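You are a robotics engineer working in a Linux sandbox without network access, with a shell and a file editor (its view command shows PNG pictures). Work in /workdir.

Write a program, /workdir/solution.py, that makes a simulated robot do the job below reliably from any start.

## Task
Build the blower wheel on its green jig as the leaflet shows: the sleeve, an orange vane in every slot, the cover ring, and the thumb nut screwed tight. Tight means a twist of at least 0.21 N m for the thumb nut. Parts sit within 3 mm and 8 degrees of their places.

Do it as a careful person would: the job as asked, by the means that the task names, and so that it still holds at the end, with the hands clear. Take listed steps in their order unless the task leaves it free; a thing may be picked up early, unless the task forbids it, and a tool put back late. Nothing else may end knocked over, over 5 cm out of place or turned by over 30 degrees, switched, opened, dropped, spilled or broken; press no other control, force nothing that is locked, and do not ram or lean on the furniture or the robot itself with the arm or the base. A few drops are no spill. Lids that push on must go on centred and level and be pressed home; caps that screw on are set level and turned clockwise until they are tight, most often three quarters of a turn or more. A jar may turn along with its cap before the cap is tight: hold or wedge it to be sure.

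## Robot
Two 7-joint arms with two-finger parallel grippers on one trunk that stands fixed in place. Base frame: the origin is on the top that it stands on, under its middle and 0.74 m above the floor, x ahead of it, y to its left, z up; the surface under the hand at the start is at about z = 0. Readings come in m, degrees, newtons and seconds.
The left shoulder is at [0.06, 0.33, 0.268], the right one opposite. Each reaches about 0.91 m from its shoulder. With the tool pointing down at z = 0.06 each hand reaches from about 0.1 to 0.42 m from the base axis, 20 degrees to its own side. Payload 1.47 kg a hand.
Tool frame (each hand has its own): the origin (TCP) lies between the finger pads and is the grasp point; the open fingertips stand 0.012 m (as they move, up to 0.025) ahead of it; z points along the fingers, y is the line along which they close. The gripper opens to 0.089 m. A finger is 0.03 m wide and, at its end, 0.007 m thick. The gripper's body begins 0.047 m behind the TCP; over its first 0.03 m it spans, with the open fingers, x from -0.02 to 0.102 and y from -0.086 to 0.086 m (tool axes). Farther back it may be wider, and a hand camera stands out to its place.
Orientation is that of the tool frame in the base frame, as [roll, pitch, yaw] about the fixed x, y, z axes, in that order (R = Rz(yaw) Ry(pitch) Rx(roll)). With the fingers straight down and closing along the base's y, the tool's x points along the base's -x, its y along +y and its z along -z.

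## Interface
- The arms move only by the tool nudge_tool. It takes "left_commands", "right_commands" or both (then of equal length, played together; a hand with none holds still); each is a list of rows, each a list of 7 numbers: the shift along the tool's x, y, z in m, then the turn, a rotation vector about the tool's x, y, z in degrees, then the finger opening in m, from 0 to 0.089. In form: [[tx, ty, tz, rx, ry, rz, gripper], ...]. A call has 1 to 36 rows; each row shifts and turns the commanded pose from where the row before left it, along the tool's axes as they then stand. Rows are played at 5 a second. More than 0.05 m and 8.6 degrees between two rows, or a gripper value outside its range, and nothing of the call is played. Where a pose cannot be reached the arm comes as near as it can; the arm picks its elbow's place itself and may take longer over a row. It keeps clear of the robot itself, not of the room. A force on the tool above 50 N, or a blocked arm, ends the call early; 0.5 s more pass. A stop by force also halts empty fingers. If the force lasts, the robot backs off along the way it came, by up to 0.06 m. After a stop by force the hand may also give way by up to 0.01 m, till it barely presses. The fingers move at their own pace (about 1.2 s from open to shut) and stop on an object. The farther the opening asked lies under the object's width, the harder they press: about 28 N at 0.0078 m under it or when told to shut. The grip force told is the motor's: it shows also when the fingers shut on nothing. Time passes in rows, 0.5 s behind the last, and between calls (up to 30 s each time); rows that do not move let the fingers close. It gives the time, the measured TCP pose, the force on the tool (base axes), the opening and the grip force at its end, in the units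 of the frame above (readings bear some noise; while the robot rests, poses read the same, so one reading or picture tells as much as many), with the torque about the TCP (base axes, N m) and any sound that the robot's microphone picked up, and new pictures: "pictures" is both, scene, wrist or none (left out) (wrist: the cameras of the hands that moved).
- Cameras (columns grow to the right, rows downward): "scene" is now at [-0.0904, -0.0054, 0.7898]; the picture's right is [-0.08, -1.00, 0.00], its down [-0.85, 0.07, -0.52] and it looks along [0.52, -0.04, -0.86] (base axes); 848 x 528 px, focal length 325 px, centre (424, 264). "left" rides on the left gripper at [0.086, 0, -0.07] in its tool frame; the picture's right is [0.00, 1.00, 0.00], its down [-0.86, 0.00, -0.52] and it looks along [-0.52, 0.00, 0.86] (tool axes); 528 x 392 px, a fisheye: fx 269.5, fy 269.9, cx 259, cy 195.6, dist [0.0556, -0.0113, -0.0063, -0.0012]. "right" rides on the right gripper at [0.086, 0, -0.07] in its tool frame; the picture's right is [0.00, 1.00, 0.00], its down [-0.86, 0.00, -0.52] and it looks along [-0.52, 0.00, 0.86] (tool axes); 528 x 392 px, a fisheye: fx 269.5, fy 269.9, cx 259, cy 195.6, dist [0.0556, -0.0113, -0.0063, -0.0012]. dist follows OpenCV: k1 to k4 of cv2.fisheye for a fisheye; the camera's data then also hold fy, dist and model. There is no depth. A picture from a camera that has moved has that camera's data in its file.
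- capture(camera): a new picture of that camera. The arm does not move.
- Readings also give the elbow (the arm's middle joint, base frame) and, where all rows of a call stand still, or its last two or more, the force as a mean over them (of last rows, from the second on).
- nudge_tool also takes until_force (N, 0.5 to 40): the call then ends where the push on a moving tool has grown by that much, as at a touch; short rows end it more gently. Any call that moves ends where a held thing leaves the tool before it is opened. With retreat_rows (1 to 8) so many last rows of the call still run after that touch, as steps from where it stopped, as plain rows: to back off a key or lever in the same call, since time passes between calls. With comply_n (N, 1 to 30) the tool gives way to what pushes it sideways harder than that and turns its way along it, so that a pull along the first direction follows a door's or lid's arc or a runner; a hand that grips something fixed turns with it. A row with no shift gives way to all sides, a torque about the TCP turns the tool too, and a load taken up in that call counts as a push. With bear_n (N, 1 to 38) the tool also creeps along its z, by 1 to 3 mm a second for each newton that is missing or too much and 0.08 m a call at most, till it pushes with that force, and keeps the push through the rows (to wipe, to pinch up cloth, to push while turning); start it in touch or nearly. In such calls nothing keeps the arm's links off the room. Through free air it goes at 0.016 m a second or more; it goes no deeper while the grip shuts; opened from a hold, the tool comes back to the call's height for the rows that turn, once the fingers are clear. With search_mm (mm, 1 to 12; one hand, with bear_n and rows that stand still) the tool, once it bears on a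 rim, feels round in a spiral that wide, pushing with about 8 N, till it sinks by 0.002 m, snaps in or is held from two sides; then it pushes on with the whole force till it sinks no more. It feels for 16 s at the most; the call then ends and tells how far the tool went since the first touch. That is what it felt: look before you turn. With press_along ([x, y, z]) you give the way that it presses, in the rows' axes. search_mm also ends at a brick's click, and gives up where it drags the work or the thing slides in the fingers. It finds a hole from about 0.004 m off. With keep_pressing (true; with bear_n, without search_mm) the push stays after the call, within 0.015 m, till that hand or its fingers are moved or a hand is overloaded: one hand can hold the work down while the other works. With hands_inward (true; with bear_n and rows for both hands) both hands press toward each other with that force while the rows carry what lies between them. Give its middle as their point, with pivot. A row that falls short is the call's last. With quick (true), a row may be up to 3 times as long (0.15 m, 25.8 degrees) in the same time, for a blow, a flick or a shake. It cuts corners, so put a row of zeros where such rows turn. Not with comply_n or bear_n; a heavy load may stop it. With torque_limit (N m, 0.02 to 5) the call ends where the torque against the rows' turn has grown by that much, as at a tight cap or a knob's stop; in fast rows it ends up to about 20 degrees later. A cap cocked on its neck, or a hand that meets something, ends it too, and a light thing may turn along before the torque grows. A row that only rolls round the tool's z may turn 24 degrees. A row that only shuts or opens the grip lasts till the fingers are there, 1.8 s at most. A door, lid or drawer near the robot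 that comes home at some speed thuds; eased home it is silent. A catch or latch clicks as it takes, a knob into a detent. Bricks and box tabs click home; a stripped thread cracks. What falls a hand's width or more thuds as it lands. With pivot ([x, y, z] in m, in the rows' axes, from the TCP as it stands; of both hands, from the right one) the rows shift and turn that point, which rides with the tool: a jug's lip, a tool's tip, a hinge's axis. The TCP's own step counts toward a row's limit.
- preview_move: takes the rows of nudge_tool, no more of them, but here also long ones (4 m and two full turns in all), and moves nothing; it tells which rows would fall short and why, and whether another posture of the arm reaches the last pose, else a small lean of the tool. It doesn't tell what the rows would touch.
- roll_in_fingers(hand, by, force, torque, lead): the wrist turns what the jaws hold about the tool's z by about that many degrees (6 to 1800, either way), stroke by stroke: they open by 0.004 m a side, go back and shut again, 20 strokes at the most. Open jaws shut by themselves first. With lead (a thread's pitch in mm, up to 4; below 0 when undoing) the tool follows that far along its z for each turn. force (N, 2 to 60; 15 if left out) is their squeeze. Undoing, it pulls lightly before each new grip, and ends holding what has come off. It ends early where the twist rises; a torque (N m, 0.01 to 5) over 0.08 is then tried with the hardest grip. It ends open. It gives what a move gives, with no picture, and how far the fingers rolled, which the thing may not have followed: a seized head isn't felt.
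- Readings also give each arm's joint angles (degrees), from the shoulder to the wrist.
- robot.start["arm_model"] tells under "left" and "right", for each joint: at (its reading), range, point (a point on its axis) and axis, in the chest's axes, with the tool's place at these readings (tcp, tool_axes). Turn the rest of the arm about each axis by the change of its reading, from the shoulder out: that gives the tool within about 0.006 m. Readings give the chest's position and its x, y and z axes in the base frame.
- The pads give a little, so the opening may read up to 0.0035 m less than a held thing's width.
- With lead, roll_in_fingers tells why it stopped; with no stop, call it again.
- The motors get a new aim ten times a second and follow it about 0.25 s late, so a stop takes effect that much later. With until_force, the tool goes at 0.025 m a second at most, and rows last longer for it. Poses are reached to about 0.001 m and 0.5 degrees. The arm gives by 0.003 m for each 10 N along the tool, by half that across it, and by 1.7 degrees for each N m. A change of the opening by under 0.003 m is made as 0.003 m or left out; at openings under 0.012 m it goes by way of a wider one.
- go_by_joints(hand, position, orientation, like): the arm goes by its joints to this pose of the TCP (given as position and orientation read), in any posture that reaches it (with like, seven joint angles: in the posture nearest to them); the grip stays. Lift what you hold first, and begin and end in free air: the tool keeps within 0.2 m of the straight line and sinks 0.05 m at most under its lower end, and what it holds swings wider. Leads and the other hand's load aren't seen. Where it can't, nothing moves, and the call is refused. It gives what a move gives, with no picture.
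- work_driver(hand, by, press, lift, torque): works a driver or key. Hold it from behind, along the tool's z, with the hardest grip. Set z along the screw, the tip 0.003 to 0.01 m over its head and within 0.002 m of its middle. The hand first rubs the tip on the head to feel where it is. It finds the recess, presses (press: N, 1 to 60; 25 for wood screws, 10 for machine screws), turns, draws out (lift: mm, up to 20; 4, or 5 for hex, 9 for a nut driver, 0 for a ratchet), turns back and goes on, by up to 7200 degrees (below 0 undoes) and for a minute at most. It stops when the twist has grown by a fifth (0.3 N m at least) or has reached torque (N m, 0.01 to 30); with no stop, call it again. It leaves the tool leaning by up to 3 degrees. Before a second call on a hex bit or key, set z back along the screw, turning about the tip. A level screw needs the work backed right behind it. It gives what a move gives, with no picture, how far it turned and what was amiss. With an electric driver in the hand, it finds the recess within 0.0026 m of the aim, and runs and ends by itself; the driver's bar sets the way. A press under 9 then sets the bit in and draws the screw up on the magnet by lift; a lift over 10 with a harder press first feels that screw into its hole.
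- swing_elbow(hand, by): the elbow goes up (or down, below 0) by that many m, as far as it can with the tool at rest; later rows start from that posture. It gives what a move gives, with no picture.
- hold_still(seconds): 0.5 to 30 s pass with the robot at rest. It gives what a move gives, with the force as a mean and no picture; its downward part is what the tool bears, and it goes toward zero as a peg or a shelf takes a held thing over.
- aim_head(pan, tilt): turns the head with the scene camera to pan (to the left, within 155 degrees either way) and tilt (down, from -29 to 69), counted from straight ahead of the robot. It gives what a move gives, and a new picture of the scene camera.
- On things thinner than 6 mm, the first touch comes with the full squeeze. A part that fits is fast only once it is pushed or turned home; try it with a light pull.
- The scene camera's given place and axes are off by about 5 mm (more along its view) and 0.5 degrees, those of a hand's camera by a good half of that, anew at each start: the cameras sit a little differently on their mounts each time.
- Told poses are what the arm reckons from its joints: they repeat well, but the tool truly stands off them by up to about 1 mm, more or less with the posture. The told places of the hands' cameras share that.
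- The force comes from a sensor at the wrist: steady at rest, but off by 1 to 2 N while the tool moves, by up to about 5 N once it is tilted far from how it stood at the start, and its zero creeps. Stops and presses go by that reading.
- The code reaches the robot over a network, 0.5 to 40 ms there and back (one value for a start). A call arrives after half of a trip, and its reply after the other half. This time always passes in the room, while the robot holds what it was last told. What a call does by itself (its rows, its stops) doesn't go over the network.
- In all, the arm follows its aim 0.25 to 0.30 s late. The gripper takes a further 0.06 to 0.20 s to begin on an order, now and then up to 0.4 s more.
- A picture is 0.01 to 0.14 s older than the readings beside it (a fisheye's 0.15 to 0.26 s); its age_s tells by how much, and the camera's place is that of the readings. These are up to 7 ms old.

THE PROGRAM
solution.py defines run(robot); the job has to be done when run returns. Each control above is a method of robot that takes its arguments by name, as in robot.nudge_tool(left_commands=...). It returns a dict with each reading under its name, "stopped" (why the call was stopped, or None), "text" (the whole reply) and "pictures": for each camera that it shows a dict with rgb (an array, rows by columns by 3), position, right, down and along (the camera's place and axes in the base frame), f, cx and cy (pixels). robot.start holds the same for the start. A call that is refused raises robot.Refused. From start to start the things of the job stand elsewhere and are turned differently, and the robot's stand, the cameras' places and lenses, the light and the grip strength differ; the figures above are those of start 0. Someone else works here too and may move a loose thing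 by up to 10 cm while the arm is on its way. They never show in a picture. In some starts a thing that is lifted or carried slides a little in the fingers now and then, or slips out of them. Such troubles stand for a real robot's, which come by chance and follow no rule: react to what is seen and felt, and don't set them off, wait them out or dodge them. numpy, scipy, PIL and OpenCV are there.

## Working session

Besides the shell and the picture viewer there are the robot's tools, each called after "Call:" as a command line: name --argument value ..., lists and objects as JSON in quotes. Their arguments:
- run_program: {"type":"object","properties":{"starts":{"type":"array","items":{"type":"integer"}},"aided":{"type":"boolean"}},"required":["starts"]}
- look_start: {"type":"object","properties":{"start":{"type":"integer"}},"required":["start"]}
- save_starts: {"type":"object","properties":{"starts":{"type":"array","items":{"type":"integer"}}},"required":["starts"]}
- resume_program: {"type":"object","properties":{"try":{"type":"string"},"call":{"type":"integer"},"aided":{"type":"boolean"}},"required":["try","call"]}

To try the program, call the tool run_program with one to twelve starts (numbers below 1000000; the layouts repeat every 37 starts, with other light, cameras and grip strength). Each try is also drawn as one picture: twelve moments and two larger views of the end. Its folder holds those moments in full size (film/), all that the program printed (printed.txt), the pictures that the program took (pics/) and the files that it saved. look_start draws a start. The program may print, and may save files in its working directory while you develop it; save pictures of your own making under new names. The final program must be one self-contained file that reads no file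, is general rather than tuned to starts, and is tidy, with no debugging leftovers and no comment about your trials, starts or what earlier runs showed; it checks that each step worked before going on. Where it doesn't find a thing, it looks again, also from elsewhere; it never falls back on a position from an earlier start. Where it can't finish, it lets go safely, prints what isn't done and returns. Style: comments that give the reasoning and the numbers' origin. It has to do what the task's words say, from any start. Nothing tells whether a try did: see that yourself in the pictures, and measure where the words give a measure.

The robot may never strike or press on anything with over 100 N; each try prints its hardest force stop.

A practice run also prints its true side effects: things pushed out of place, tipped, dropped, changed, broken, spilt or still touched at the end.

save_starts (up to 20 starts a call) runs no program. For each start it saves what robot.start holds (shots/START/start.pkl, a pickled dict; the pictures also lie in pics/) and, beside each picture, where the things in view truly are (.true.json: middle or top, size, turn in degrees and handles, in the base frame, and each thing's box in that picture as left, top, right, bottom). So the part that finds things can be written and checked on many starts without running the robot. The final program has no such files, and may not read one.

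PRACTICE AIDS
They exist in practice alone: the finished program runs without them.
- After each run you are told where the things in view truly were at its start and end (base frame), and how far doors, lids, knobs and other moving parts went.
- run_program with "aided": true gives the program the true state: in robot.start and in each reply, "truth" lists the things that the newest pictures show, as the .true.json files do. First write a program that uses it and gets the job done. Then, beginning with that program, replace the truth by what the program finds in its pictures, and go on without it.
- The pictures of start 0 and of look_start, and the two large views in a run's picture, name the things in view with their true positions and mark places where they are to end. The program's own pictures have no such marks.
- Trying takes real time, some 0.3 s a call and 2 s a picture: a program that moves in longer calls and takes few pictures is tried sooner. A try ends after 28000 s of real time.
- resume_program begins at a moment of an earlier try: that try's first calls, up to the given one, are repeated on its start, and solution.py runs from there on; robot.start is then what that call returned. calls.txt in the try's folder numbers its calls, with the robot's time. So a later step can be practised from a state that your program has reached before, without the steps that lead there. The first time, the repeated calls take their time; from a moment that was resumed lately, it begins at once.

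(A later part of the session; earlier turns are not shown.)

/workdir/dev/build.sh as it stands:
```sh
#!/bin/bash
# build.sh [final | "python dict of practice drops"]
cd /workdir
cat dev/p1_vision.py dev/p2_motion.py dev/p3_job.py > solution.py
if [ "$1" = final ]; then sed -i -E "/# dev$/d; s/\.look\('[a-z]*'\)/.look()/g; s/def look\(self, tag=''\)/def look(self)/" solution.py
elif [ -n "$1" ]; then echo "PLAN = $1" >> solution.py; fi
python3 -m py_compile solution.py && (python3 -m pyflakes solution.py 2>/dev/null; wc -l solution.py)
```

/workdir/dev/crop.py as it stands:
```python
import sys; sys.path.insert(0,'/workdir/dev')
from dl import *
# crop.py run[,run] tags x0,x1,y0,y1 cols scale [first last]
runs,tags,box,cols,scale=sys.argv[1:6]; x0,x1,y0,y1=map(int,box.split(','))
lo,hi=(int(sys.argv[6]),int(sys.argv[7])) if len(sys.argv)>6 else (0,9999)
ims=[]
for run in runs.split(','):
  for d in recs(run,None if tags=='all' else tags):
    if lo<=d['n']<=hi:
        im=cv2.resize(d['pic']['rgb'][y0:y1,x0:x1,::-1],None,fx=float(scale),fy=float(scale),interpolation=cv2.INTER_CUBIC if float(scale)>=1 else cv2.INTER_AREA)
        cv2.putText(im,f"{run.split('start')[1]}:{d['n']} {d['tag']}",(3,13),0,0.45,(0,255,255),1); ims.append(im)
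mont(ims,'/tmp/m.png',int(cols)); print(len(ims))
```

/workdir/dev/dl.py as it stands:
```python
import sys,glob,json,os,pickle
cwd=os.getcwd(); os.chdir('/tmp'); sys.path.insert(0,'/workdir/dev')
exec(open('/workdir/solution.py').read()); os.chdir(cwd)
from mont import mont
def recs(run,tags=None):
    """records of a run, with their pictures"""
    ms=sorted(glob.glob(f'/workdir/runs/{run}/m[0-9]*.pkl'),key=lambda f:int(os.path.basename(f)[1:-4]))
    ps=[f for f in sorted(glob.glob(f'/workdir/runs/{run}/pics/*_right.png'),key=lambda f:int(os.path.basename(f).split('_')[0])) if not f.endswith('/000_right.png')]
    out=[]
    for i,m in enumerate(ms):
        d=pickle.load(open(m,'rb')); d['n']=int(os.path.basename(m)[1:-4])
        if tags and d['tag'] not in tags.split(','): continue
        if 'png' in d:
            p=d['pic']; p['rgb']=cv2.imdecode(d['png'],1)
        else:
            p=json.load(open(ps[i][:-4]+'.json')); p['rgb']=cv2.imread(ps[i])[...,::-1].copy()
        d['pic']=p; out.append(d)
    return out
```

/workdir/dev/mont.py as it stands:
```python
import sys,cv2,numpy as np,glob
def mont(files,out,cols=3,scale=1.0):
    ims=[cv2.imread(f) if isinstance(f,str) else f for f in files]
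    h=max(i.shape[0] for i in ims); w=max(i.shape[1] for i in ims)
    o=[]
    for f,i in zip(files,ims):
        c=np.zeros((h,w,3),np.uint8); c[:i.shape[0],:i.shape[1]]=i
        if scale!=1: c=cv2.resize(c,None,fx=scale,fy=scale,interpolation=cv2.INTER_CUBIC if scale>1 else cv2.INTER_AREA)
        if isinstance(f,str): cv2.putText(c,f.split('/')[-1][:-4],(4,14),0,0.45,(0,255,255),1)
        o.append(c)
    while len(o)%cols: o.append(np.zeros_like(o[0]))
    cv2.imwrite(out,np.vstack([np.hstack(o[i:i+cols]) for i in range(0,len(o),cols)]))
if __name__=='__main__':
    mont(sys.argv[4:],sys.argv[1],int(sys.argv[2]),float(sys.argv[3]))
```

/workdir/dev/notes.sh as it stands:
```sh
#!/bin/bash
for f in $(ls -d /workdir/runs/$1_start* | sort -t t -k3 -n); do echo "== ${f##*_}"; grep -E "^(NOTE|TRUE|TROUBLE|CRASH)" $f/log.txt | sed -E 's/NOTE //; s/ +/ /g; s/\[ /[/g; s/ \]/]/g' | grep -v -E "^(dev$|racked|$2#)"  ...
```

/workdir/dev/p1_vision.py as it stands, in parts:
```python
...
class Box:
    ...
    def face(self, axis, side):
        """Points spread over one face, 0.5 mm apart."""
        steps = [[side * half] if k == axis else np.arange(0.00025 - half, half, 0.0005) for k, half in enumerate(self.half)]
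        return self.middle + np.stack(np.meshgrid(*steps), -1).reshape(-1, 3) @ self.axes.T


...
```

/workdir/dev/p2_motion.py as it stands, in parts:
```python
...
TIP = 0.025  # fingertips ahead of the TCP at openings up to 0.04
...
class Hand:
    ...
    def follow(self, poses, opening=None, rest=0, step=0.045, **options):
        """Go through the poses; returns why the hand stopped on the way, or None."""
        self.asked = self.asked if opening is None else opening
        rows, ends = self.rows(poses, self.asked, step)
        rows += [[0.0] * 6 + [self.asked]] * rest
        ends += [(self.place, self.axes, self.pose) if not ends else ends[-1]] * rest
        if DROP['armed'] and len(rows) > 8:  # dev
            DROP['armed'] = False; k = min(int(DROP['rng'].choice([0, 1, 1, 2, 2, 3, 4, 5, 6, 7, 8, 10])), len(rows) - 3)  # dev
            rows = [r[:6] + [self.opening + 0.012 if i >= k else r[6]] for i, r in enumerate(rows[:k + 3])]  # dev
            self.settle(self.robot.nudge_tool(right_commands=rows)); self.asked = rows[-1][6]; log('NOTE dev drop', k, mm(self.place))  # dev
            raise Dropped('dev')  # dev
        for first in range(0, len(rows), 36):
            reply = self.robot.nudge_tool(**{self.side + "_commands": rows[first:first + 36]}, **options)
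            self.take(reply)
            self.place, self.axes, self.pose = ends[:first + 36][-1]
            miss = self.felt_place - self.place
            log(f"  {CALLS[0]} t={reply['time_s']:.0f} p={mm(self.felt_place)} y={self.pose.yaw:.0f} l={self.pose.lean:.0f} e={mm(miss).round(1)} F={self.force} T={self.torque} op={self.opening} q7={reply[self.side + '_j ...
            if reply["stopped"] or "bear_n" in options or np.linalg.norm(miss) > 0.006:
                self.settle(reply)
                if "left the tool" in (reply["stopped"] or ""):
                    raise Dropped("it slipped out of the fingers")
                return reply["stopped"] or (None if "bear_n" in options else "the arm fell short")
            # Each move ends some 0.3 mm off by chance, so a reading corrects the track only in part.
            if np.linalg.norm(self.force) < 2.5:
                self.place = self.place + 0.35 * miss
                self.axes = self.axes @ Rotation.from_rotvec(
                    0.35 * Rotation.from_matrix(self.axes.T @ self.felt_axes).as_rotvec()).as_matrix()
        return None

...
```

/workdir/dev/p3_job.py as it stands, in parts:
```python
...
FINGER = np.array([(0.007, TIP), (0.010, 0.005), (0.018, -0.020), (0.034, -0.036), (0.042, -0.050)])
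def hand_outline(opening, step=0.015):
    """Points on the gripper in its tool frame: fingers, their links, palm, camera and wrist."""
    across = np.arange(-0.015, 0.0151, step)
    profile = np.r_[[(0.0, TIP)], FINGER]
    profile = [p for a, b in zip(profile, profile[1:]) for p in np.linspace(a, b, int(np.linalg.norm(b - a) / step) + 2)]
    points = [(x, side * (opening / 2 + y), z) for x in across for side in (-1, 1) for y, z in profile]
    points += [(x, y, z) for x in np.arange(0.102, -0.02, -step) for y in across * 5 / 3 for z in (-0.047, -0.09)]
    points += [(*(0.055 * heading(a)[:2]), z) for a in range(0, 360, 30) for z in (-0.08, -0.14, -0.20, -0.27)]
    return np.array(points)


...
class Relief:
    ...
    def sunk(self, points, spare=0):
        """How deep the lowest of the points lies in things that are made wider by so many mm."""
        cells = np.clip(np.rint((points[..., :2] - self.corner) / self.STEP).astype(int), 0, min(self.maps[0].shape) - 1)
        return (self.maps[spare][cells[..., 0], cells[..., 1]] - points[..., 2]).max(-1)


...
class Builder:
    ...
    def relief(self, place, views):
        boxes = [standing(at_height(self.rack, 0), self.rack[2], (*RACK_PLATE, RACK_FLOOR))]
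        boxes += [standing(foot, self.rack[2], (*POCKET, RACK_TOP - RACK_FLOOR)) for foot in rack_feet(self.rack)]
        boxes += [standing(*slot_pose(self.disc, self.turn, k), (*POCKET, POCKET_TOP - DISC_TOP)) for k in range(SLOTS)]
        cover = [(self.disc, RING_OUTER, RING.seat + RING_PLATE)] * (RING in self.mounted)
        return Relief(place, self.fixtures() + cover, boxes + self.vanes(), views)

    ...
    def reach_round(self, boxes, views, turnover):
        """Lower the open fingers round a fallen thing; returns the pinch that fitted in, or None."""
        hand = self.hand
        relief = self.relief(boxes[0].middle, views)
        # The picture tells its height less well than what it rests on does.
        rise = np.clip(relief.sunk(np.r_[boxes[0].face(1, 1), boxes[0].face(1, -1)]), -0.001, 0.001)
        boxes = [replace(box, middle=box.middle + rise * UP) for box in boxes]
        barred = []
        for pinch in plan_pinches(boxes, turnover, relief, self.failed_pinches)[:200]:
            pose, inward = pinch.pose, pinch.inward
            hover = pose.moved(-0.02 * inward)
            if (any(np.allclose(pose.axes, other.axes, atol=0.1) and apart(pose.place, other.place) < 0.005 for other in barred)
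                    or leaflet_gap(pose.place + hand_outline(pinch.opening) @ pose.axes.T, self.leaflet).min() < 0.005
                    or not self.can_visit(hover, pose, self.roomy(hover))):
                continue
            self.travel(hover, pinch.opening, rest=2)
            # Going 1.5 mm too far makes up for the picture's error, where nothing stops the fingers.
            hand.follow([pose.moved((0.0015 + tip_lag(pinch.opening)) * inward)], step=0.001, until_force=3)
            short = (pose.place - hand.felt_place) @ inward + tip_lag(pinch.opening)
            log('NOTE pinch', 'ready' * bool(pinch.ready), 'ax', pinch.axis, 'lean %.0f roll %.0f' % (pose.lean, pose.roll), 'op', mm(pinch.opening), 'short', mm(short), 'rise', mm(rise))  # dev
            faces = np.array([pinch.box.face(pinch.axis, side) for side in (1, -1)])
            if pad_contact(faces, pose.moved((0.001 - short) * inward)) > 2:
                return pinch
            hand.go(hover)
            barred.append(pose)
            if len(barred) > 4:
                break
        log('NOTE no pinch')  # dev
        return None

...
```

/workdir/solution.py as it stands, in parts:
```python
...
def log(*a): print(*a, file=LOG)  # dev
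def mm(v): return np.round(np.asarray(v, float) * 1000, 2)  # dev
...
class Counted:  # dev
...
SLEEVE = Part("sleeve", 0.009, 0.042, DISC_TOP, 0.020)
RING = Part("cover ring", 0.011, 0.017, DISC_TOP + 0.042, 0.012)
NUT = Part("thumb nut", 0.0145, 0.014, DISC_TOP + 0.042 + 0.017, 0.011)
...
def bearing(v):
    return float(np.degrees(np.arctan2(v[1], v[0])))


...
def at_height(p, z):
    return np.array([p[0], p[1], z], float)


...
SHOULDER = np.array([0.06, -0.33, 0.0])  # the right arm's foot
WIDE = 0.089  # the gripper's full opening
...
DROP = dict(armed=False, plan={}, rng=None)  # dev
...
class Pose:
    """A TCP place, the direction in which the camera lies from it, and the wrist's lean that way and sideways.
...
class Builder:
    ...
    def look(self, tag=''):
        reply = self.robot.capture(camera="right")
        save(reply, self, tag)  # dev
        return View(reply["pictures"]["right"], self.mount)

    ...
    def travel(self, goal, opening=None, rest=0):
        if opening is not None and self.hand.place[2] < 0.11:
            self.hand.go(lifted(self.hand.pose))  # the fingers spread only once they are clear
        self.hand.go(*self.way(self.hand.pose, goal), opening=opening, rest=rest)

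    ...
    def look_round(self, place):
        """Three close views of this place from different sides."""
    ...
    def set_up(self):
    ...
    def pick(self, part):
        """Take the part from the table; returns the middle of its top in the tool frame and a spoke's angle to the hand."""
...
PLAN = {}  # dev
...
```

Call:
resume_program --try "023_start24" --call 257 --aided true

```text
start 24: the program ran to its end; ended at 1944 s after 519 calls; force stops 0; side effects: none; picture: runs/030_start24/film.png
truly, at the start (base frame, m): orange vane middle [0.234, -0.363, 0.027], turned 0.0 degrees; orange vane middle [0.234, -0.401, 0.027], turned 0.0 degrees; orange vane middle [0.234, -0.439, 0.027], turned 0.0 degrees; orange vane middle [0.234, -0.477, 0.027], turned 0.0 degrees; orange vane middle [0.29, -0.363, 0.027], turned 0.0 degrees; orange vane middle [0.29, -0.401, 0.027], turned 0.0 degrees; orange vane middle [0.29, -0.439, 0.027], turned 0.0 degrees; orange vane middle [0.29, -0.477, 0.027], turned 0.0 degrees; orange vane middle [0.346, -0.363, 0.027], turned 0.0 degrees; orange vane middle [0.346, -0.401, 0.027], turned 0.0 degrees; orange vane middle [0.346, -0.439, 0.027], turned 0.0 degrees; orange vane middle [0.346, -0.477, 0.027], turned 0.0 degrees; spacer sleeve middle [0.388, -0.367, 0.021], turned -52.0 degrees; cover ring middle [0.347, -0.009, 0.009], turned -141.0 degrees; thumb nut middle [0.445, -0.387, 0.007], turned 106.0 degrees; leaflet middle [0.577, -0.141, 0.133], turned -92.0 degrees
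truly, at the end (base frame, m): orange vane middle [0.304, -0.175, 0.046], turned 95.0 degrees; orange vane middle [0.295, -0.236, 0.026], turned -5.0 degrees; orange vane middle [0.275, -0.283, 0.046], turned -55.0 degrees; orange vane middle [0.332, -0.225, 0.046], turned 35.0 degrees; orange vane middle [0.304, -0.275, 0.046], turned -25.0 degrees; orange vane middle [0.156, -0.411, 0.001], turned -98.0 degrees; orange vane middle [0.325, -0.197, 0.046], turned 65.0 degrees; orange vane middle [0.246, -0.175, 0.046], turned -25.0 degrees; orange vane middle [0.275, -0.168, 0.046], turned 125.0 degrees; orange vane middle [0.225, -0.196, 0.046], turned 5.0 degrees; orange vane middle [0.217, -0.226, 0.046], turned 35.0 degrees; orange vane middle [0.226, -0.255, 0.046], turned 65.0 degrees; spacer sleeve middle [0.275, -0.225, 0.046], turned -28.0 degrees; cover ring middle [0.347, -0.009, 0.009], turned -141.0 degrees; wheel disc middle [0.275, -0.225, 0.053], turned -90.0 degrees; leaflet middle [0.577, -0.141, 0.133], turned -92.0 degrees
```

```bash
cd /workdir; dev/notes.sh 030 "vise|spots" 170 100
```

```text
== start24
spots [[202.0, -83.0], [232.0, -350.0]]
fit [190.08 -76.88 1.46] len [-0.88 0.47 0.] n [-0.01 -0.02 1.] 1.0 0.96 [192, 156, 184]
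TRUE [([190.0, -77.0, 1.0], 62.0, 90)]
pinch ready ax 0 lean -15 roll 0 op 38.0 short 0.57 rise -0.1
OK 0 [-0.7 0.3 -0.2] t 624.5
dev drop 4 [352.2 -325. 164.5]
spots [[346.0, -374.0], [235.0, -350.0]]
fit [348.7 -375.26 13.39] len [0. 0.96 0.29] n [-0. -0.29 0.96] 0.9 1.0 [202, 176, 172]
TRUE [([349.0, -376.0, 13.0], 180.0, 75)]
pinch ax 0 lean -15 roll 0 op 38.0 short -0.33 rise -0.32
pinch failed 0.0325
fit [348.76 -375.17 13.13] len [0. 0.96 0.29] n [0. -0.29 0.96] 0.89 1.0 [200, 174, 174]
TRUE [([349.0, -376.0, 13.0], 180.0, 75)]
pinch ax 0 lean 15 roll 0 op 38.0 short -0.66 rise -0.13
pinch failed 0.032
fit [348.72 -375.35 13.27] len [-0. 0.96 0.29] n [0. -0.29 0.96] 0.86 1.0 [200, 174, 170]
TRUE [([349.0, -376.0, 13.0], 180.0, 75)]
pinch ax 0 lean -24 roll 0 op 38.0 short 0.12 rise -0.16
fit [189.47 -77.97 1.63] len [-0.89 0.46 -0.] n [-0.01 -0.02 1.] 1.0 0.96 [190, 152, 190]
TRUE [([190.0, -78.0, 1.0], 63.0, 90)]
pinch ready ax 0 lean -24 roll 0 op 38.0 short 0.51 rise -0.32
OK 1 [0.1 -0. -0.] t 848.0
dev drop 9 [321.2 -260.3 110.]
spots [[274.0, -272.0], [268.0, -221.0]]
fit [287.54 -248.74 45.66] len [0.97 -0.19 0.12] n [0.19 0.98 -0.] 0.85 0.77 [8, 46, 115]
TRUE [([289.0, -249.0, 38.0], 150.0, 90)]
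pinch ax 1 lean 42 roll 0 op 14.0 short 3.43 rise -1.0
fit [160.14 -62.5 1.82] len [0.96 0.29 0.01] n [-0.02 0.01 1.] 1.0 0.97 [170, 177, 172]
TRUE [([279.0, -246.0, 38.0], 97.0, 90), ([161.0, -62.0, 1.0], 107.0, 90)]
pinch ready ax 0 lean -24 roll 0 op 38.0 short 0.46 rise -0.35
OK 2 [-0.2 -0.4 0.4] t 997.0
dev drop 7 [329.9 -274.4 165.6]
spots [[316.0, -320.0], [277.0, -269.0]]
fit [307.55 -319.96 6.6] len [-0.69 0.69 0.22] n [0.1 -0.21 0.97] 0.99 0.99 [194, 202, 166]
TRUE [([279.0, -246.0, 38.0], 97.0, 90), ([308.0, -320.0, 6.0], 44.0, 78)]
pinch ax 0 lean 28 roll 5 op 34.0 short 0.43 rise 1.0
fit [189.89 -77.17 1.39] len [0.89 -0.46 0.01] n [-0.01 -0. 1.] 1.0 0.97 [190, 158, 188]
TRUE [([279.0, -246.0, 38.0], 97.0, 90), ([190.0, -77.0, 1.0], -118.0, 90)]
pinch ready ax 0 lean -24 roll 0 op 38.0 short 0.15 rise -0.22
OK 3 [-0.3 0.1 -0.5] t 1145.7
dev drop 0 [290.6 -476.8 165.9]
spots [[283.0, -497.0], [274.0, -272.0], [265.0, -221.0]]
fit [277.45 -503.29 5.49] len [0.02 0.98 0.19] n [-0. -0.19 0.98] 1.0 0.99 [204, 204, 164]
TRUE [([279.0, -246.0, 38.0], 97.0, 90), ([278.0, -504.0, 5.0], 179.0, 80)]
pinch ax 0 lean -24 roll -0 op 38.0 short 0.43 rise -0.59
fit [189.48 -77.54 1.5] len [0.89 -0.46 0.] n [-0.01 -0.01 1.] 1.0 0.96 [188, 166, 188]
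TRUE [([279.0, -246.0, 38.0], 97.0, 90), ([190.0, -77.0, 1.0], 63.0, 90)]
pinch ready ax 0 lean -24 roll 0 op 38.0 short 0.06 rise -0.33
OK 4 [-0.2 -0. -1.] t 1297.9
dev drop 2 [276. -371.1 164.1]
spots [[241.0, -329.0], [274.0, -272.0], [250.0, -227.0]]
fit [237.49 -332.96 5.12] len [-0.18 0.97 -0.16] n [0.03 0.17 0.98] 0.99 1.0 [196, 146, 182]
TRUE [([279.0, -246.0, 38.0], 97.0, 90), ([238.0, -333.0, 4.0], 10.0, 99)]
pinch ax 0 lean 28 roll 0 op 38.0 short -0.51 rise 0.04
fit [189.18 -77.04 1.65] len [0.95 0.32 0.] n [-0.01 0.02 1.] 1.0 0.96 [178, 200, 184]
TRUE [([279.0, -246.0, 38.0], 97.0, 90), ([190.0, -77.0, 1.0], 109.0, 90)]
pinch ready ax 0 lean -24 roll 0 op 38.0 short 0.33 rise -0.36
OK 5 [-0.2 -0.6 -0.6] t 1448.6
dev drop 3 [310.6 -375.2 165.1]
spots [[274.0, -272.0], [172.0, -398.0], [271.0, -221.0]]
fit [278.65 -246.64 42.34] len [0.99 -0.15 -0.] n [-0.15 -0.99 0.07] 0.89 0.89 [49, 47, 128]
TRUE [([279.0, -246.0, 38.0], 97.0, 90), ([156.0, -411.0, 1.0], -98.0, 90)]
pinch ax 2 lean 15 roll -0 op 47.0 short -2.38 rise -1.0
fit [191.89 -76.83 1.23] len [-0.3 0.95 -0.01] n [0.01 0.01 1.] 1.0 0.97 [186, 200, 182]
TRUE [([192.0, -77.0, 1.0], 18.0, 90), ([156.0, -411.0, 1.0], -98.0, 90)]
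pinch ready ax 0 lean -24 roll 0 op 38.0 short 0.47 rise 0.13
OK 6 [0. 0.2 0.2] t 1598.5
dev drop 1 [293.5 -357.6 166.]
spots [[331.0, -323.0], [175.0, -398.0]]
fit [319.39 -327.63 1.47] len [-1. 0.1 0.] n [-0. -0.01 1.] 0.99 0.97 [184, 156, 194]
TRUE [([320.0, -328.0, 1.0], 84.0, 90), ([156.0, -411.0, 1.0], -98.0, 90)]
pinch ax 2 lean -15 roll -0 op 54.0 short 0.35 rise -0.33
fit [189.59 -78.14 1.57] len [0.89 -0.46 0.] n [-0.02 -0.04 1.] 1.0 0.96 [188, 152, 188]
TRUE [([190.0, -78.0, 1.0], -118.0, 90), ([156.0, -411.0, 1.0], -98.0, 90)]
pinch ready ax 0 lean -24 roll 0 op 38.0 short 0.15 rise 0.01
OK 7 [-0.1 0. -0.2] t 1748.2
dev drop 2 [254.2 -462. 165.4]
spots [[232.0, -446.0], [172.0, -401.0]]
fit [230.45 -449.53 14.14] len [-0.2 0.94 0.27] n [0.02 -0.27 0.96] 0.91 1.0 [200, 248, 182]
TRUE [([231.0, -450.0, 13.0], -169.0, 105), ([156.0, -411.0, 1.0], -98.0, 90)]
pinch ax 0 lean -24 roll 0 op 38.0 short 0.34 rise -0.75
fit [190.8 -78.04 1.54] len [-0.88 0.47 -0.01] n [-0.02 -0.03 1.] 1.0 0.96 [190, 154, 190]
TRUE [([191.0, -78.0, 1.0], -118.0, 90), ([156.0, -411.0, 1.0], -98.0, 90)]
pinch ready ax 0 lean -24 roll 0 op 38.0 short 0.13 rise 0.05
OK 8 [-0.8 -0.3 -0.5] t 1891.3
dev drop 10 [315.5 -183.6 138.7]
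spots [[286.0, -239.0], [175.0, -398.0]]
fit [294.93 -235.66 27.29] len [0.1 0.99 -0.01] n [0.05 0.01 1.] 0.73 0.96 [239, 243, 148]
TRUE [([295.0, -236.0, 26.0], -6.0, 90), ([156.0, -411.0, 1.0], -98.0, 90)]
pinch ax 2 lean 15 roll 0 op 47.0 short 3.17 rise 1.0
pinch failed 0.0168
CRASH ine 942, in travel| self.hand.go(lifted(self.hand.pose)) # the fingers spread only once they are clear| ~~~~~~~~~~~~^^^^^^^^^^^^^^^^^^^^^^^^| File "solution.py", li
```

```bash
cd /workdir; tail -14 runs/030_start24/log.txt | cut -c1-330; python3 dev/crop.py 030_start24 round 0,528,0,392 3 0.8 760 780
```

```text
  767 t=1920 p=[ 286.1 -238.6  164.5] y=22 l=0 e=[ 0.1  0.4 -0.5] F=[-0.8  0.2 -0.3] T=[-0.05 -0.13 -0.01] op=0.0887 q7=36.6 
  768 look round
  769 t=1925 p=[ 286.3 -238.8  164.5] y=-93 l=0 e=[ 0.3  0.2 -0.5] F=[-0.9  0.3 -0.5] T=[-0.07 -0.13  0.  ] op=0.0887 q7=133.3 
  770 look round
NOTE fit [ 294.93 -235.66   27.29] len [ 0.1   0.99 -0.01] n [0.05 0.01 1.  ] 0.73 0.96 [239, 243, 148]
TRUE [([295.0, -236.0, 26.0], -6.0, 90), ([156.0, -411.0, 1.0], -98.0, 90)]
  772 t=1934 p=[ 277.1 -234.4   73.7] y=-6 l=15 e=[ 0.1 -0.6  0.4] F=[-0.9  0.4 -0.3] T=[-0.09 -0.12  0.01] op=0.0467 q7=52.7 
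  773 t=1939 p=[ 277.6 -233.9   54.4] y=-6 l=15 e=[ 0.6 -0.1  4.7] F=[-0.9  0.2 -0.1] T=[-0.07 -0.12  0.  ] op=0.0467 q7=51.8 stopped in row 20 (right hand): the force on the tool changed by as much as was asked; the commanded pose now lies on the row's line, as far along as 
NOTE pinch  ax 2 lean 15 roll 0 op 47.0 short 3.17 rise 1.0
  774 t=1941 p=[ 279.  -227.1   56.2] y=-6 l=15 e=[1.4 6.8 1.8] F=[ 0.2 21.1 -0.2] T=[ 0.25 -0.16 -0.1 ] op=0.0168 q7=52.0 
NOTE pinch failed 0.0168
  775 t=1943 p=[ 279.1 -226.2   56.1] y=-6 l=15 e=[ 0.1  0.9 -0.1] F=[-0.8  0.1 -0.4] T=[-0.03 -0.11 -0.01] op=0.0467 q7=52.0 
  776 t=1944 p=[ 278.2 -233.   163.4] y=-6 l=15 e=[-0.8 -5.9 -1.6] F=[-1.1  0.4 -0.2] T=[-0.08 -0.14 -0.01] op=0.0467 q7=54.3 
CRASH ine 942, in travel|    self.hand.go(lifted(self.hand.pose))  # the fingers spread only once they are clear|    ~~~~~~~~~~~~^^^^^^^^^^^^^^^^^^^^^^^^|  File "solution.py", line 729, in go|    raise Trouble(f"a move was cut short ({stop})")|<run_path>.Trouble: a move was cut short (the arm fell short)|
3
```

View /tmp/m.png

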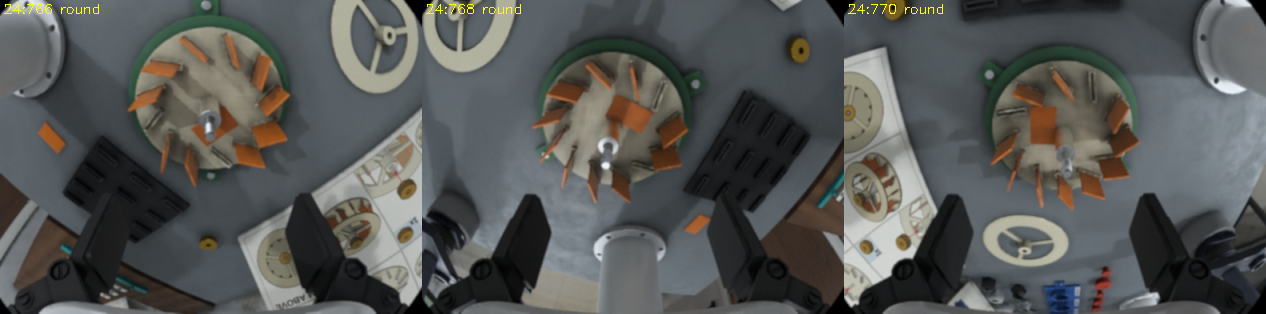

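```bash
cd /workdir; cat dev/dl.py; grep -n -E "look|NOTE|sight|TROUBLE" runs/017_start21/log.txt | tail -24 | cut -c1-150
```

```text
import sys,glob,json,os,pickle
cwd=os.getcwd(); os.chdir('/tmp'); sys.path.insert(0,'/workdir/dev')
exec(open('/workdir/solution.py').read()); os.chdir(cwd)
from mont import mont
def recs(run,tags=None):
    """records of a run, with their pictures"""
    ms=sorted(glob.glob(f'/workdir/runs/{run}/m[0-9]*.pkl'),key=lambda f:int(os.path.basename(f)[1:-4]))
    ps=[f for f in sorted(glob.glob(f'/workdir/runs/{run}/pics/*_right.png'),key=lambda f:int(os.path.basename(f).split('_')[0])) if not f.endswith('/000_right.png')]
    out=[]
    for i,m in enumerate(ms):
        d=pickle.load(open(m,'rb')); d['n']=int(os.path.basename(m)[1:-4])
        if tags and d['tag'] not in tags.split(','): continue
        if 'png' in d:
            p=d['pic']; p['rgb']=cv2.imdecode(d['png'],1)
        else:
            p=json.load(open(ps[i][:-4]+'.json')); p['rgb']=cv2.imread(ps[i])[...,::-1].copy()
        d['pic']=p; out.append(d)
    return out
305:  245 look survey
307:  247 look survey
310:  250 look hover
311:   sight thumb nut [ 399.6  -433.57   14.  ] [ 1.25 -5.1   0.  ] 0.17 0.55
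314:  253 look about
317:  256 look hover
318:   sight thumb nut [ 399.66 -438.18   14.  ] [ 1.4  -0.62  0.  ] 0.2 0.62
321:  259 look about
324:  262 look hover
325:   sight thumb nut [ 399.44 -438.58   14.  ] [ 1.72 -0.3   0.  ] 0.15 0.68
328:  265 look about
331:  268 look hover
332:   sight thumb nut [ 399.62 -438.15   14.  ] [ 1.32 -0.65  0.  ] 0.17 0.73
335:  271 look about
338:  274 look hover
339:   sight thumb nut [ 399.59 -438.05   14.  ] [ 1.53 -0.85  0.  ] 0.17 0.7
342:  277 look about
345:  280 look hover
346:   sight thumb nut [ 399.64 -438.31   14.  ] [ 1.74 -0.98  0.  ] 0.13 0.7
347:TROUBLE the thumb nut could not be gripped
350:  283 look survey
352:  285 look survey
354:  287 look survey
356:  289 look end
```

```bash
cd /workdir; python3 - <<'E'
s=open('dev/p3_job.py').read()
old=s[s.index("    profile = np.r_[[(0.0, TIP)], FINGER]"):s.index("    points += [(x, y, z) for x in np.arange(0.102")]
new='''    profile = [p for a, b in zip(FINGER, FINGER[1:]) for p in np.linspace(a, b, int(np.linalg.norm(b - a) / step) + 2)]
    points = [(x, side * (opening / 2 + share * y), z) for x in across for side in (-1, 1) for y, z in profile for share in (0, 0.5, 1)]
'''
s=s.replace(old,new)
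s=s.replace("""    rise = np.clip(relief.sunk(np.r_[boxes[0].face(1, 1), boxes[0].face(1, -1)]), -0.001, 0.001)""","""    rise = np.clip(relief.sunk(np.r_[boxes[0].face(1, 1), boxes[0].face(1, -1)]), -0.002, 0.0)""")
s=s.replace("# The picture tells its height less well than what it rests on does.","# Its shaded lower edge hardly shows, so it tends to be seen above what it rests on.")
open('dev/p3_job.py','w').write(s)
s=open('dev/p2_motion.py').read()
s=s.replace("""            if reply["stopped"] or "bear_n" in options or np.linalg.norm(miss) > 0.006:
""","""            free = np.linalg.norm(self.force) < 2.5  # a loaded arm gives, but its commanded pose stays
            if reply["stopped"] or "bear_n" in options or np.linalg.norm(miss) > (0.006 if free else 0.02):
""").replace("""            if np.linalg.norm(self.force) < 2.5:
                self.place = self.place + 0.35""","""            if free:
                self.place = self.place + 0.35""")
open('dev/p2_motion.py','w').write(s)
E
dev/build.sh; python3 dev/crop.py 017_start21 hover,about 130,400,60,330 4 1.2 250 259
```

```text
1443 solution.py
4
```

View /tmp/m.png

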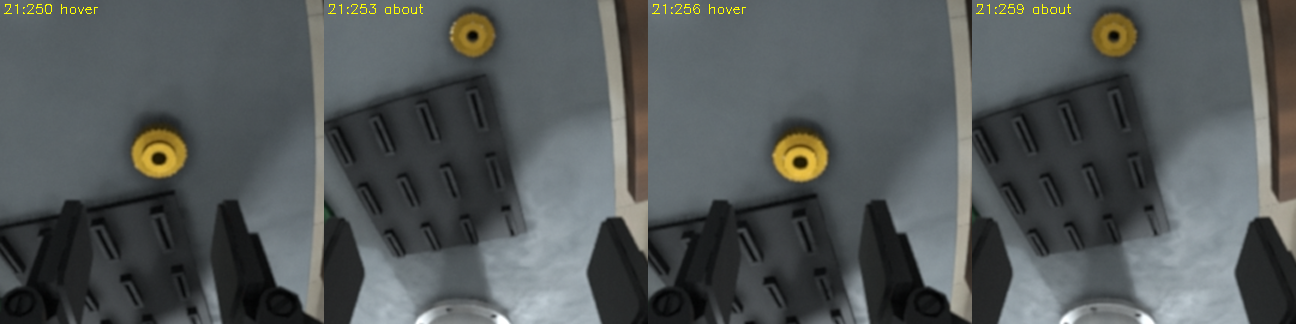

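```bash
cd /workdir; dev/build.sh "{'sleeve':1,'thumb nut':1,'cover ring':1}"; cat >> solution.py <<'E'
def run(robot):
    robot = Counted(robot)
    DROP['rng'] = np.random.default_rng(int(robot.start['pictures']['scene']['rgb'].sum())); DROP['plan'] = dict(PLAN)
    b = Builder(robot); b.set_up()
    for part in (SLEEVE, NUT, RING):
        try:
            b.pick(part); b.travel(Pose(at_height(b.disc, 0.14), bearing(b.disc - SHOULDER)))
        except Trouble as t:
            log('NOTE', t)
        seen = []
        for y in (-0.40, -0.19, 0.03):
            b.travel(Pose(np.array([0.35, y, 0.25]), 0.0), WIDE, rest=3); b.look('survey'); seen += [t for t in LAST[0] if part.name in t['name']]
        if seen:
            t = seen[0]; log('TRUE', part.name, mm(t['centre']), t['yaw'], t['tilt'])
            try: b.look_round(np.array(t['centre']))
            except Trouble as t: log('NOTE', t)
E
```

```text
1444 solution.py
```

Call:
run_program --starts '[26,27,28,29,30,31,32,33]' --aided true

```text
start 26: the program ran to its end; ended at 139 s after 73 calls; force stops 0; side effects: none; picture: runs/031_start26/film.png
truly, at the start (base frame, m): orange vane middle [0.234, -0.263, 0.027], turned 0.0 degrees; orange vane middle [0.234, -0.301, 0.027], turned 0.0 degrees; orange vane middle [0.234, -0.339, 0.027], turned 0.0 degrees; orange vane middle [0.234, -0.377, 0.027], turned 0.0 degrees; orange vane middle [0.29, -0.263, 0.027], turned 0.0 degrees; orange vane middle [0.29, -0.301, 0.027], turned 0.0 degrees; orange vane middle [0.29, -0.339, 0.027], turned 0.0 degrees; orange vane middle [0.29, -0.377, 0.027], turned 0.0 degrees; orange vane middle [0.346, -0.263, 0.027], turned 0.0 degrees; orange vane middle [0.346, -0.301, 0.027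], turned 0.0 degrees; orange vane middle [0.346, -0.339, 0.027], turned 0.0 degrees; orange vane middle [0.346, -0.377, 0.027], turned 0.0 degrees; spacer sleeve middle [0.417, -0.31, 0.021], turned -24.0 degrees; cover ring middle [0.268, 0.072, 0.009], turned 74.0 degrees; thumb nut middle [0.409, 0.092, 0.007], turned -60.0 degrees; leaflet middle [0.569, -0.125, 0.133], turned -90.0 degrees
truly, at the end (base frame, m):

start 27: the program ran to its end; ended at 169 s after 84 calls; force stops 0; side effects: none; picture: runs/031_start27/film.png
truly, at the start (base frame, m): orange vane middle [0.234, -0.313, 0.027], turned 0.0 degrees; orange vane middle [0.234, -0.351, 0.027], turned 0.0 degrees; orange vane middle [0.234, -0.389, 0.027], turned 0.0 degrees; orange vane middle [0.234, -0.427, 0.027], turned 0.0 degrees; orange vane middle [0.29, -0.313, 0.027], turned 0.0 degrees; orange vane middle [0.29, -0.351, 0.027], turned 0.0 degrees; orange vane middle [0.29, -0.389, 0.027], turned 0.0 degrees; orange vane middle [0.29, -0.427, 0.027], turned 0.0 degrees; orange vane middle [0.346, -0.313, 0.027], turned 0.0 degrees; orange vane middle [0.346, -0.351, 0.027], turned 0.0 degrees; orange vane middle [0.346, -0.389, 0.027], turned 0.0 degrees; orange vane middle [0.346, -0.427, 0.027], turned 0.0 degrees; spacer sleeve middle [0.164, -0.279, 0.021], turned -73.0 degrees; cover ring middle [0.342, 0.062, 0.009], turned -77.0 degrees; thumb nut middle [0.413, -0.442, 0.007], turned 122.0 degrees; leaflet middle [0.573, -0.175, 0.133], turned -89.0 degrees
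truly, at the end (base frame, m): orange vane middle [0.234, -0.313, 0.027], turned 0.0 degrees; orange vane middle [0.234, -0.351, 0.027], turned 0.0 degrees; orange vane middle [0.234, -0.389, 0.027], turned 0.0 degrees; orange vane middle [0.234, -0.427, 0.027], turned 0.0 degrees; orange vane middle [0.29, -0.313, 0.027], turned 0.0 degrees; orange vane middle [0.29, -0.351, 0.027], turned 0.0 degrees; orange vane middle [0.29, -0.389, 0.027], turned 0.0 degrees; orange vane middle [0.29, -0.427, 0.027], turned 0.0 degrees; orange vane middle [0.346, -0.313, 0.027], turned 0.0 degrees; orange vane middle [0.346, -0.351, 0.027], turned 0.0 degrees; orange vane middle [0.346, -0.389, 0.027], turned 0.0 degrees; orange vane middle [0.346, -0.427, 0.027], turned 0.0 degrees; spacer sleeve middle [0.164, -0.278, 0.021], turned -73.0 degrees; cover ring middle [0.345, 0.062, 0.009], turned -77.0 degrees; thumb nut middle [0.396, -0.122, 0.007], turned -140.0 degrees; small black gland body middle [0.388, 0.215, 0.015], turned -102.0 degrees

start 28: the program ran to its end; ended at 176 s after 85 calls; force stops 0; side effects: none; picture: runs/031_start28/film.png
truly, at the start (base frame, m): orange vane middle [0.184, -0.313, 0.027], turned 0.0 degrees; orange vane middle [0.184, -0.351, 0.027], turned 0.0 degrees; orange vane middle [0.184, -0.389, 0.027], turned 0.0 degrees; orange vane middle [0.184, -0.427, 0.027], turned 0.0 degrees; orange vane middle [0.24, -0.313, 0.027], turned 0.0 degrees; orange vane middle [0.24, -0.351, 0.027], turned 0.0 degrees; orange vane middle [0.24, -0.389, 0.027], turned 0.0 degrees; orange vane middle [0.24, -0.427, 0.027], turned 0.0 degrees; orange vane middle [0.296, -0.313, 0.027], turned 0.0 degrees; orange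 vane middle [0.296, -0.351, 0.027], turned 0.0 degrees; orange vane middle [0.296, -0.389, 0.027], turned 0.0 degrees; orange vane middle [0.296, -0.427, 0.027], turned 0.0 degrees; spacer sleeve middle [0.121, -0.011, 0.021], turned -94.0 degrees; cover ring middle [0.296, 0.039, 0.009], turned 155.0 degrees; thumb nut middle [0.296, -0.483, 0.007], turned -56.0 degrees; leaflet middle [0.522, -0.197, 0.133], turned -92.0 degrees
truly, at the end (base frame, m): orange vane middle [0.184, -0.313, 0.027], turned 0.0 degrees; orange vane middle [0.184, -0.351, 0.027], turned 0.0 degrees; orange vane middle [0.184, -0.389, 0.027], turned 0.0 degrees; orange vane middle [0.184, -0.427, 0.027], turned 0.0 degrees; orange vane middle [0.24, -0.313, 0.027], turned 0.0 degrees; orange vane middle [0.24, -0.351, 0.027], turned 0.0 degrees; orange vane middle [0.24, -0.389, 0.027], turned 0.0 degrees; orange vane middle [0.24, -0.427, 0.027], turned 0.0 degrees; orange vane middle [0.296, -0.313, 0.027], turned 0.0 degrees; orange vane middle [0.296, -0.351, 0.027], turned 0.0 degrees; orange vane middle [0.296, -0.389, 0.027], turned 0.0 degrees; orange vane middle [0.296, -0.427, 0.027], turned 0.0 degrees; spacer sleeve middle [0.121, -0.011, 0.021], turned -103.0 degrees; cover ring middle [0.225, -0.176, 0.041], turned 146.0 degrees; thumb nut middle [0.298, -0.484, 0.007], turned -50.0 degrees; wheel disc middle [0.225, -0.175, 0.053], turned -90.0 degrees

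start 29: the program ran to its end; ended at 173 s after 85 calls; force stops 0; side effects: none; picture: runs/031_start29/film.png
truly, at the start (base frame, m): orange vane middle [0.234, -0.263, 0.027], turned 0.0 degrees; orange vane middle [0.234, -0.301, 0.027], turned 0.0 degrees; orange vane middle [0.234, -0.339, 0.027], turned 0.0 degrees; orange vane middle [0.234, -0.377, 0.027], turned 0.0 degrees; orange vane middle [0.29, -0.263, 0.027], turned 0.0 degrees; orange vane middle [0.29, -0.301, 0.027], turned 0.0 degrees; orange vane middle [0.29, -0.339, 0.027], turned 0.0 degrees; orange vane middle [0.29, -0.377, 0.027], turned 0.0 degrees; orange vane middle [0.346, -0.263, 0.027], turned 0.0 degrees; orange vane middle [0.346, -0.301, 0.027], turned 0.0 degrees; orange vane middle [0.346, -0.339, 0.027], turned 0.0 degrees; orange vane middle [0.346, -0.377, 0.027], turned 0.0 degrees; spacer sleeve middle [0.129, 0.103, 0.021], turned -41.0 degrees; cover ring middle [0.303, 0.129, 0.009], turned 176.0 degrees; thumb nut middle [0.466, -0.385, 0.007], turned 120.0 degrees; leaflet middle [0.543, -0.119, 0.133], turned -80.0 degrees
truly, at the end (base frame, m): orange vane middle [0.234, -0.263, 0.027], turned 0.0 degrees; orange vane middle [0.234, -0.301, 0.027], turned 0.0 degrees; orange vane middle [0.234, -0.339, 0.027], turned 0.0 degrees; orange vane middle [0.234, -0.377, 0.027], turned 0.0 degrees; orange vane middle [0.29, -0.263, 0.027], turned 0.0 degrees; orange vane middle [0.29, -0.301, 0.027], turned 0.0 degrees; orange vane middle [0.29, -0.339, 0.027], turned 0.0 degrees; orange vane middle [0.29, -0.377, 0.027], turned 0.0 degrees; orange vane middle [0.346, -0.263, 0.027], turned 0.0 degrees; orange vane middle [0.346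, -0.301, 0.027], turned 0.0 degrees; orange vane middle [0.346, -0.339, 0.027], turned 0.0 degrees; orange vane middle [0.346, -0.377, 0.027], turned 0.0 degrees; spacer sleeve middle [0.239, -0.032, 0.021], turned -26.0 degrees; cover ring middle [0.313, 0.022, 0.013], turned 166.0 degrees; thumb nut middle [0.393, -0.313, 0.007], turned 115.0 degrees; wheel disc middle [0.275, -0.125, 0.053], turned -90.0 degrees

start 30: the program ran to its end; ended at 169 s after 84 calls; force stops 0; side effects: none; picture: runs/031_start30/film.png
truly, at the start (base frame, m): orange vane middle [0.234, -0.313, 0.027], turned 0.0 degrees; orange vane middle [0.234, -0.351, 0.027], turned 0.0 degrees; orange vane middle [0.234, -0.389, 0.027], turned 0.0 degrees; orange vane middle [0.234, -0.427, 0.027], turned 0.0 degrees; orange vane middle [0.29, -0.313, 0.027], turned 0.0 degrees; orange vane middle [0.29, -0.351, 0.027], turned 0.0 degrees; orange vane middle [0.29, -0.389, 0.027], turned 0.0 degrees; orange vane middle [0.29, -0.427, 0.027], turned 0.0 degrees; orange vane middle [0.346, -0.313, 0.027], turned 0.0 degrees; orange vane middle [0.346, -0.351, 0.027], turned 0.0 degrees; orange vane middle [0.346, -0.389, 0.027], turned 0.0 degrees; orange vane middle [0.346, -0.427, 0.027], turned 0.0 degrees; spacer sleeve middle [0.411, -0.019, 0.021], turned 20.0 degrees; cover ring middle [0.304, 0.066, 0.009], turned -92.0 degrees; thumb nut middle [0.123, -0.183, 0.007], turned 29.0 degrees; leaflet middle [0.574, -0.189, 0.133], turned -88.0 degrees
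truly, at the end (base frame, m): orange vane middle [0.234, -0.313, 0.027], turned 0.0 degrees; orange vane middle [0.234, -0.351, 0.027], turned 0.0 degrees; orange vane middle [0.234, -0.389, 0.027], turned 0.0 degrees; orange vane middle [0.234, -0.427, 0.027], turned 0.0 degrees; orange vane middle [0.29, -0.313, 0.027], turned 0.0 degrees; orange vane middle [0.29, -0.351, 0.027], turned 0.0 degrees; orange vane middle [0.29, -0.389, 0.027], turned 0.0 degrees; orange vane middle [0.29, -0.427, 0.027], turned 0.0 degrees; orange vane middle [0.346, -0.313, 0.027], turned 0.0 degrees; orange vane middle [0.346, -0.351, 0.027], turned 0.0 degrees; orange vane middle [0.346, -0.389, 0.027], turned 0.0 degrees; orange vane middle [0.346, -0.427, 0.027], turned 0.0 degrees; spacer sleeve middle [0.453, -0.072, 0.008], turned 23.0 degrees; cover ring middle [0.304, 0.066, 0.009], turned -98.0 degrees; thumb nut middle [0.126, -0.197, 0.007], turned 93.0 degrees; small seal middle [0.195, 0.142, 0.008], turned -90.0 degrees

start 31: the program ran to its end; ended at 168 s after 84 calls; force stops 0; side effects: none; picture: runs/031_start31/film.png
truly, at the start (base frame, m): orange vane middle [0.234, -0.363, 0.027], turned 0.0 degrees; orange vane middle [0.234, -0.401, 0.027], turned 0.0 degrees; orange vane middle [0.234, -0.439, 0.027], turned 0.0 degrees; orange vane middle [0.234, -0.477, 0.027], turned 0.0 degrees; orange vane middle [0.29, -0.363, 0.027], turned 0.0 degrees; orange vane middle [0.29, -0.401, 0.027], turned 0.0 degrees; orange vane middle [0.29, -0.439, 0.027], turned 0.0 degrees; orange vane middle [0.29, -0.477, 0.027], turned 0.0 degrees; orange vane middle [0.346, -0.363, 0.027], turned 0.0 degrees; orange vane middle [0.346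, -0.401, 0.027], turned 0.0 degrees; orange vane middle [0.346, -0.439, 0.027], turned 0.0 degrees; orange vane middle [0.346, -0.477, 0.027], turned 0.0 degrees; spacer sleeve middle [0.387, -0.402, 0.021], turned 109.0 degrees; cover ring middle [0.336, -0.002, 0.009], turned 168.0 degrees; thumb nut middle [0.409, -0.327, 0.007], turned 110.0 degrees; leaflet middle [0.57, -0.187, 0.133], turned -88.0 degrees
truly, at the end (base frame, m): orange vane middle [0.234, -0.363, 0.027], turned 0.0 degrees; orange vane middle [0.234, -0.401, 0.027], turned 0.0 degrees; orange vane middle [0.234, -0.439, 0.027], turned 0.0 degrees; orange vane middle [0.234, -0.477, 0.027], turned 0.0 degrees; orange vane middle [0.29, -0.363, 0.027], turned 0.0 degrees; orange vane middle [0.29, -0.401, 0.027], turned 0.0 degrees; orange vane middle [0.29, -0.439, 0.027], turned 0.0 degrees; orange vane middle [0.29, -0.477, 0.027], turned 0.0 degrees; orange vane middle [0.346, -0.363, 0.027], turned 0.0 degrees; orange vane middle [0.346, -0.401, 0.027], turned 0.0 degrees; orange vane middle [0.346, -0.439, 0.027], turned 0.0 degrees; orange vane middle [0.346, -0.477, 0.027], turned 0.0 degrees; spacer sleeve middle [0.355, -0.377, 0.014], turned 91.0 degrees; cover ring middle [0.338, -0.012, 0.009], turned 164.0 degrees; thumb nut middle [0.447, -0.383, 0.007], turned -25.0 degrees; small seal middle [0.195, 0.092, 0.008], turned -90.0 degrees

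start 32: the program ran to its end; ended at 176 s after 84 calls; force stops 0; side effects: none; picture: runs/031_start32/film.png
truly, at the start (base frame, m): orange vane middle [0.234, -0.313, 0.027], turned 0.0 degrees; orange vane middle [0.234, -0.351, 0.027], turned 0.0 degrees; orange vane middle [0.234, -0.389, 0.027], turned 0.0 degrees; orange vane middle [0.234, -0.427, 0.027], turned 0.0 degrees; orange vane middle [0.29, -0.313, 0.027], turned 0.0 degrees; orange vane middle [0.29, -0.351, 0.027], turned 0.0 degrees; orange vane middle [0.29, -0.389, 0.027], turned 0.0 degrees; orange vane middle [0.29, -0.427, 0.027], turned 0.0 degrees; orange vane middle [0.346, -0.313, 0.027], turned 0.0 degrees; orange vane middle [0.346, -0.351, 0.027], turned 0.0 degrees; orange vane middle [0.346, -0.389, 0.027], turned 0.0 degrees; orange vane middle [0.346, -0.427, 0.027], turned 0.0 degrees; spacer sleeve middle [0.403, -0.354, 0.021], turned -162.0 degrees; cover ring middle [0.304, 0.011, 0.009], turned 108.0 degrees; thumb nut middle [0.249, -0.487, 0.007], turned 121.0 degrees; leaflet middle [0.54, -0.159, 0.133], turned -89.0 degrees
truly, at the end (base frame, m): orange vane middle [0.234, -0.313, 0.027], turned 0.0 degrees; orange vane middle [0.234, -0.351, 0.027], turned 0.0 degrees; orange vane middle [0.234, -0.389, 0.027], turned 0.0 degrees; orange vane middle [0.234, -0.427, 0.027], turned 0.0 degrees; orange vane middle [0.29, -0.313, 0.027], turned 0.0 degrees; orange vane middle [0.29, -0.351, 0.027], turned 0.0 degrees; orange vane middle [0.29, -0.389, 0.027], turned 0.0 degrees; orange vane middle [0.29, -0.426, 0.027], turned 0.0 degrees; orange vane middle [0.346, -0.313, 0.027], turned 0.0 degrees; orange vane middle [0.346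, -0.351, 0.027], turned 0.0 degrees; orange vane middle [0.346, -0.389, 0.027], turned 0.0 degrees; orange vane middle [0.346, -0.427, 0.027], turned 0.0 degrees; spacer sleeve middle [0.404, -0.37, 0.008], turned 131.0 degrees; cover ring middle [0.305, -0.011, 0.009], turned 107.0 degrees; thumb nut middle [0.286, -0.54, 0.007], turned -141.0 degrees; wheel disc middle [0.275, -0.175, 0.053], turned -90.0 degrees

start 33: the program ran to its end; ended at 167 s after 84 calls; force stops 0; side effects: none; picture: runs/031_start33/film.png
truly, at the start (base frame, m): orange vane middle [0.234, -0.313, 0.027], turned 0.0 degrees; orange vane middle [0.234, -0.351, 0.027], turned 0.0 degrees; orange vane middle [0.234, -0.389, 0.027], turned 0.0 degrees; orange vane middle [0.234, -0.427, 0.027], turned 0.0 degrees; orange vane middle [0.29, -0.313, 0.027], turned 0.0 degrees; orange vane middle [0.29, -0.351, 0.027], turned 0.0 degrees; orange vane middle [0.29, -0.389, 0.027], turned 0.0 degrees; orange vane middle [0.29, -0.427, 0.027], turned 0.0 degrees; orange vane middle [0.346, -0.313, 0.027], turned 0.0 degrees; orange vane middle [0.346, -0.351, 0.027], turned 0.0 degrees; orange vane middle [0.346, -0.389, 0.027], turned 0.0 degrees; orange vane middle [0.346, -0.427, 0.027], turned 0.0 degrees; spacer sleeve middle [0.41, -0.125, 0.021], turned -94.0 degrees; cover ring middle [0.351, 0.038, 0.009], turned 104.0 degrees; thumb nut middle [0.405, -0.187, 0.007], turned 35.0 degrees; leaflet middle [0.579, -0.163, 0.133], turned -90.0 degrees
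truly, at the end (base frame, m): orange vane middle [0.234, -0.313, 0.027], turned 0.0 degrees; orange vane middle [0.234, -0.351, 0.027], turned 0.0 degrees; orange vane middle [0.234, -0.389, 0.027], turned 0.0 degrees; orange vane middle [0.234, -0.427, 0.027], turned 0.0 degrees; orange vane middle [0.29, -0.313, 0.027], turned 0.0 degrees; orange vane middle [0.29, -0.351, 0.027], turned 0.0 degrees; orange vane middle [0.29, -0.389, 0.027], turned 0.0 degrees; orange vane middle [0.29, -0.427, 0.027], turned 0.0 degrees; orange vane middle [0.346, -0.313, 0.027], turned 0.0 degrees; orange vane middle [0.346, -0.351, 0.027], turned 0.0 degrees; orange vane middle [0.346, -0.389, 0.027], turned 0.0 degrees; orange vane middle [0.346, -0.427, 0.027], turned 0.0 degrees; spacer sleeve middle [0.399, -0.128, 0.021], turned -109.0 degrees; cover ring middle [0.289, -0.161, 0.041], turned 97.0 degrees; thumb nut middle [0.438, -0.33, 0.007], turned -147.0 degrees; wheel disc middle [0.275, -0.175, 0.053], turned -90.0 degrees
```

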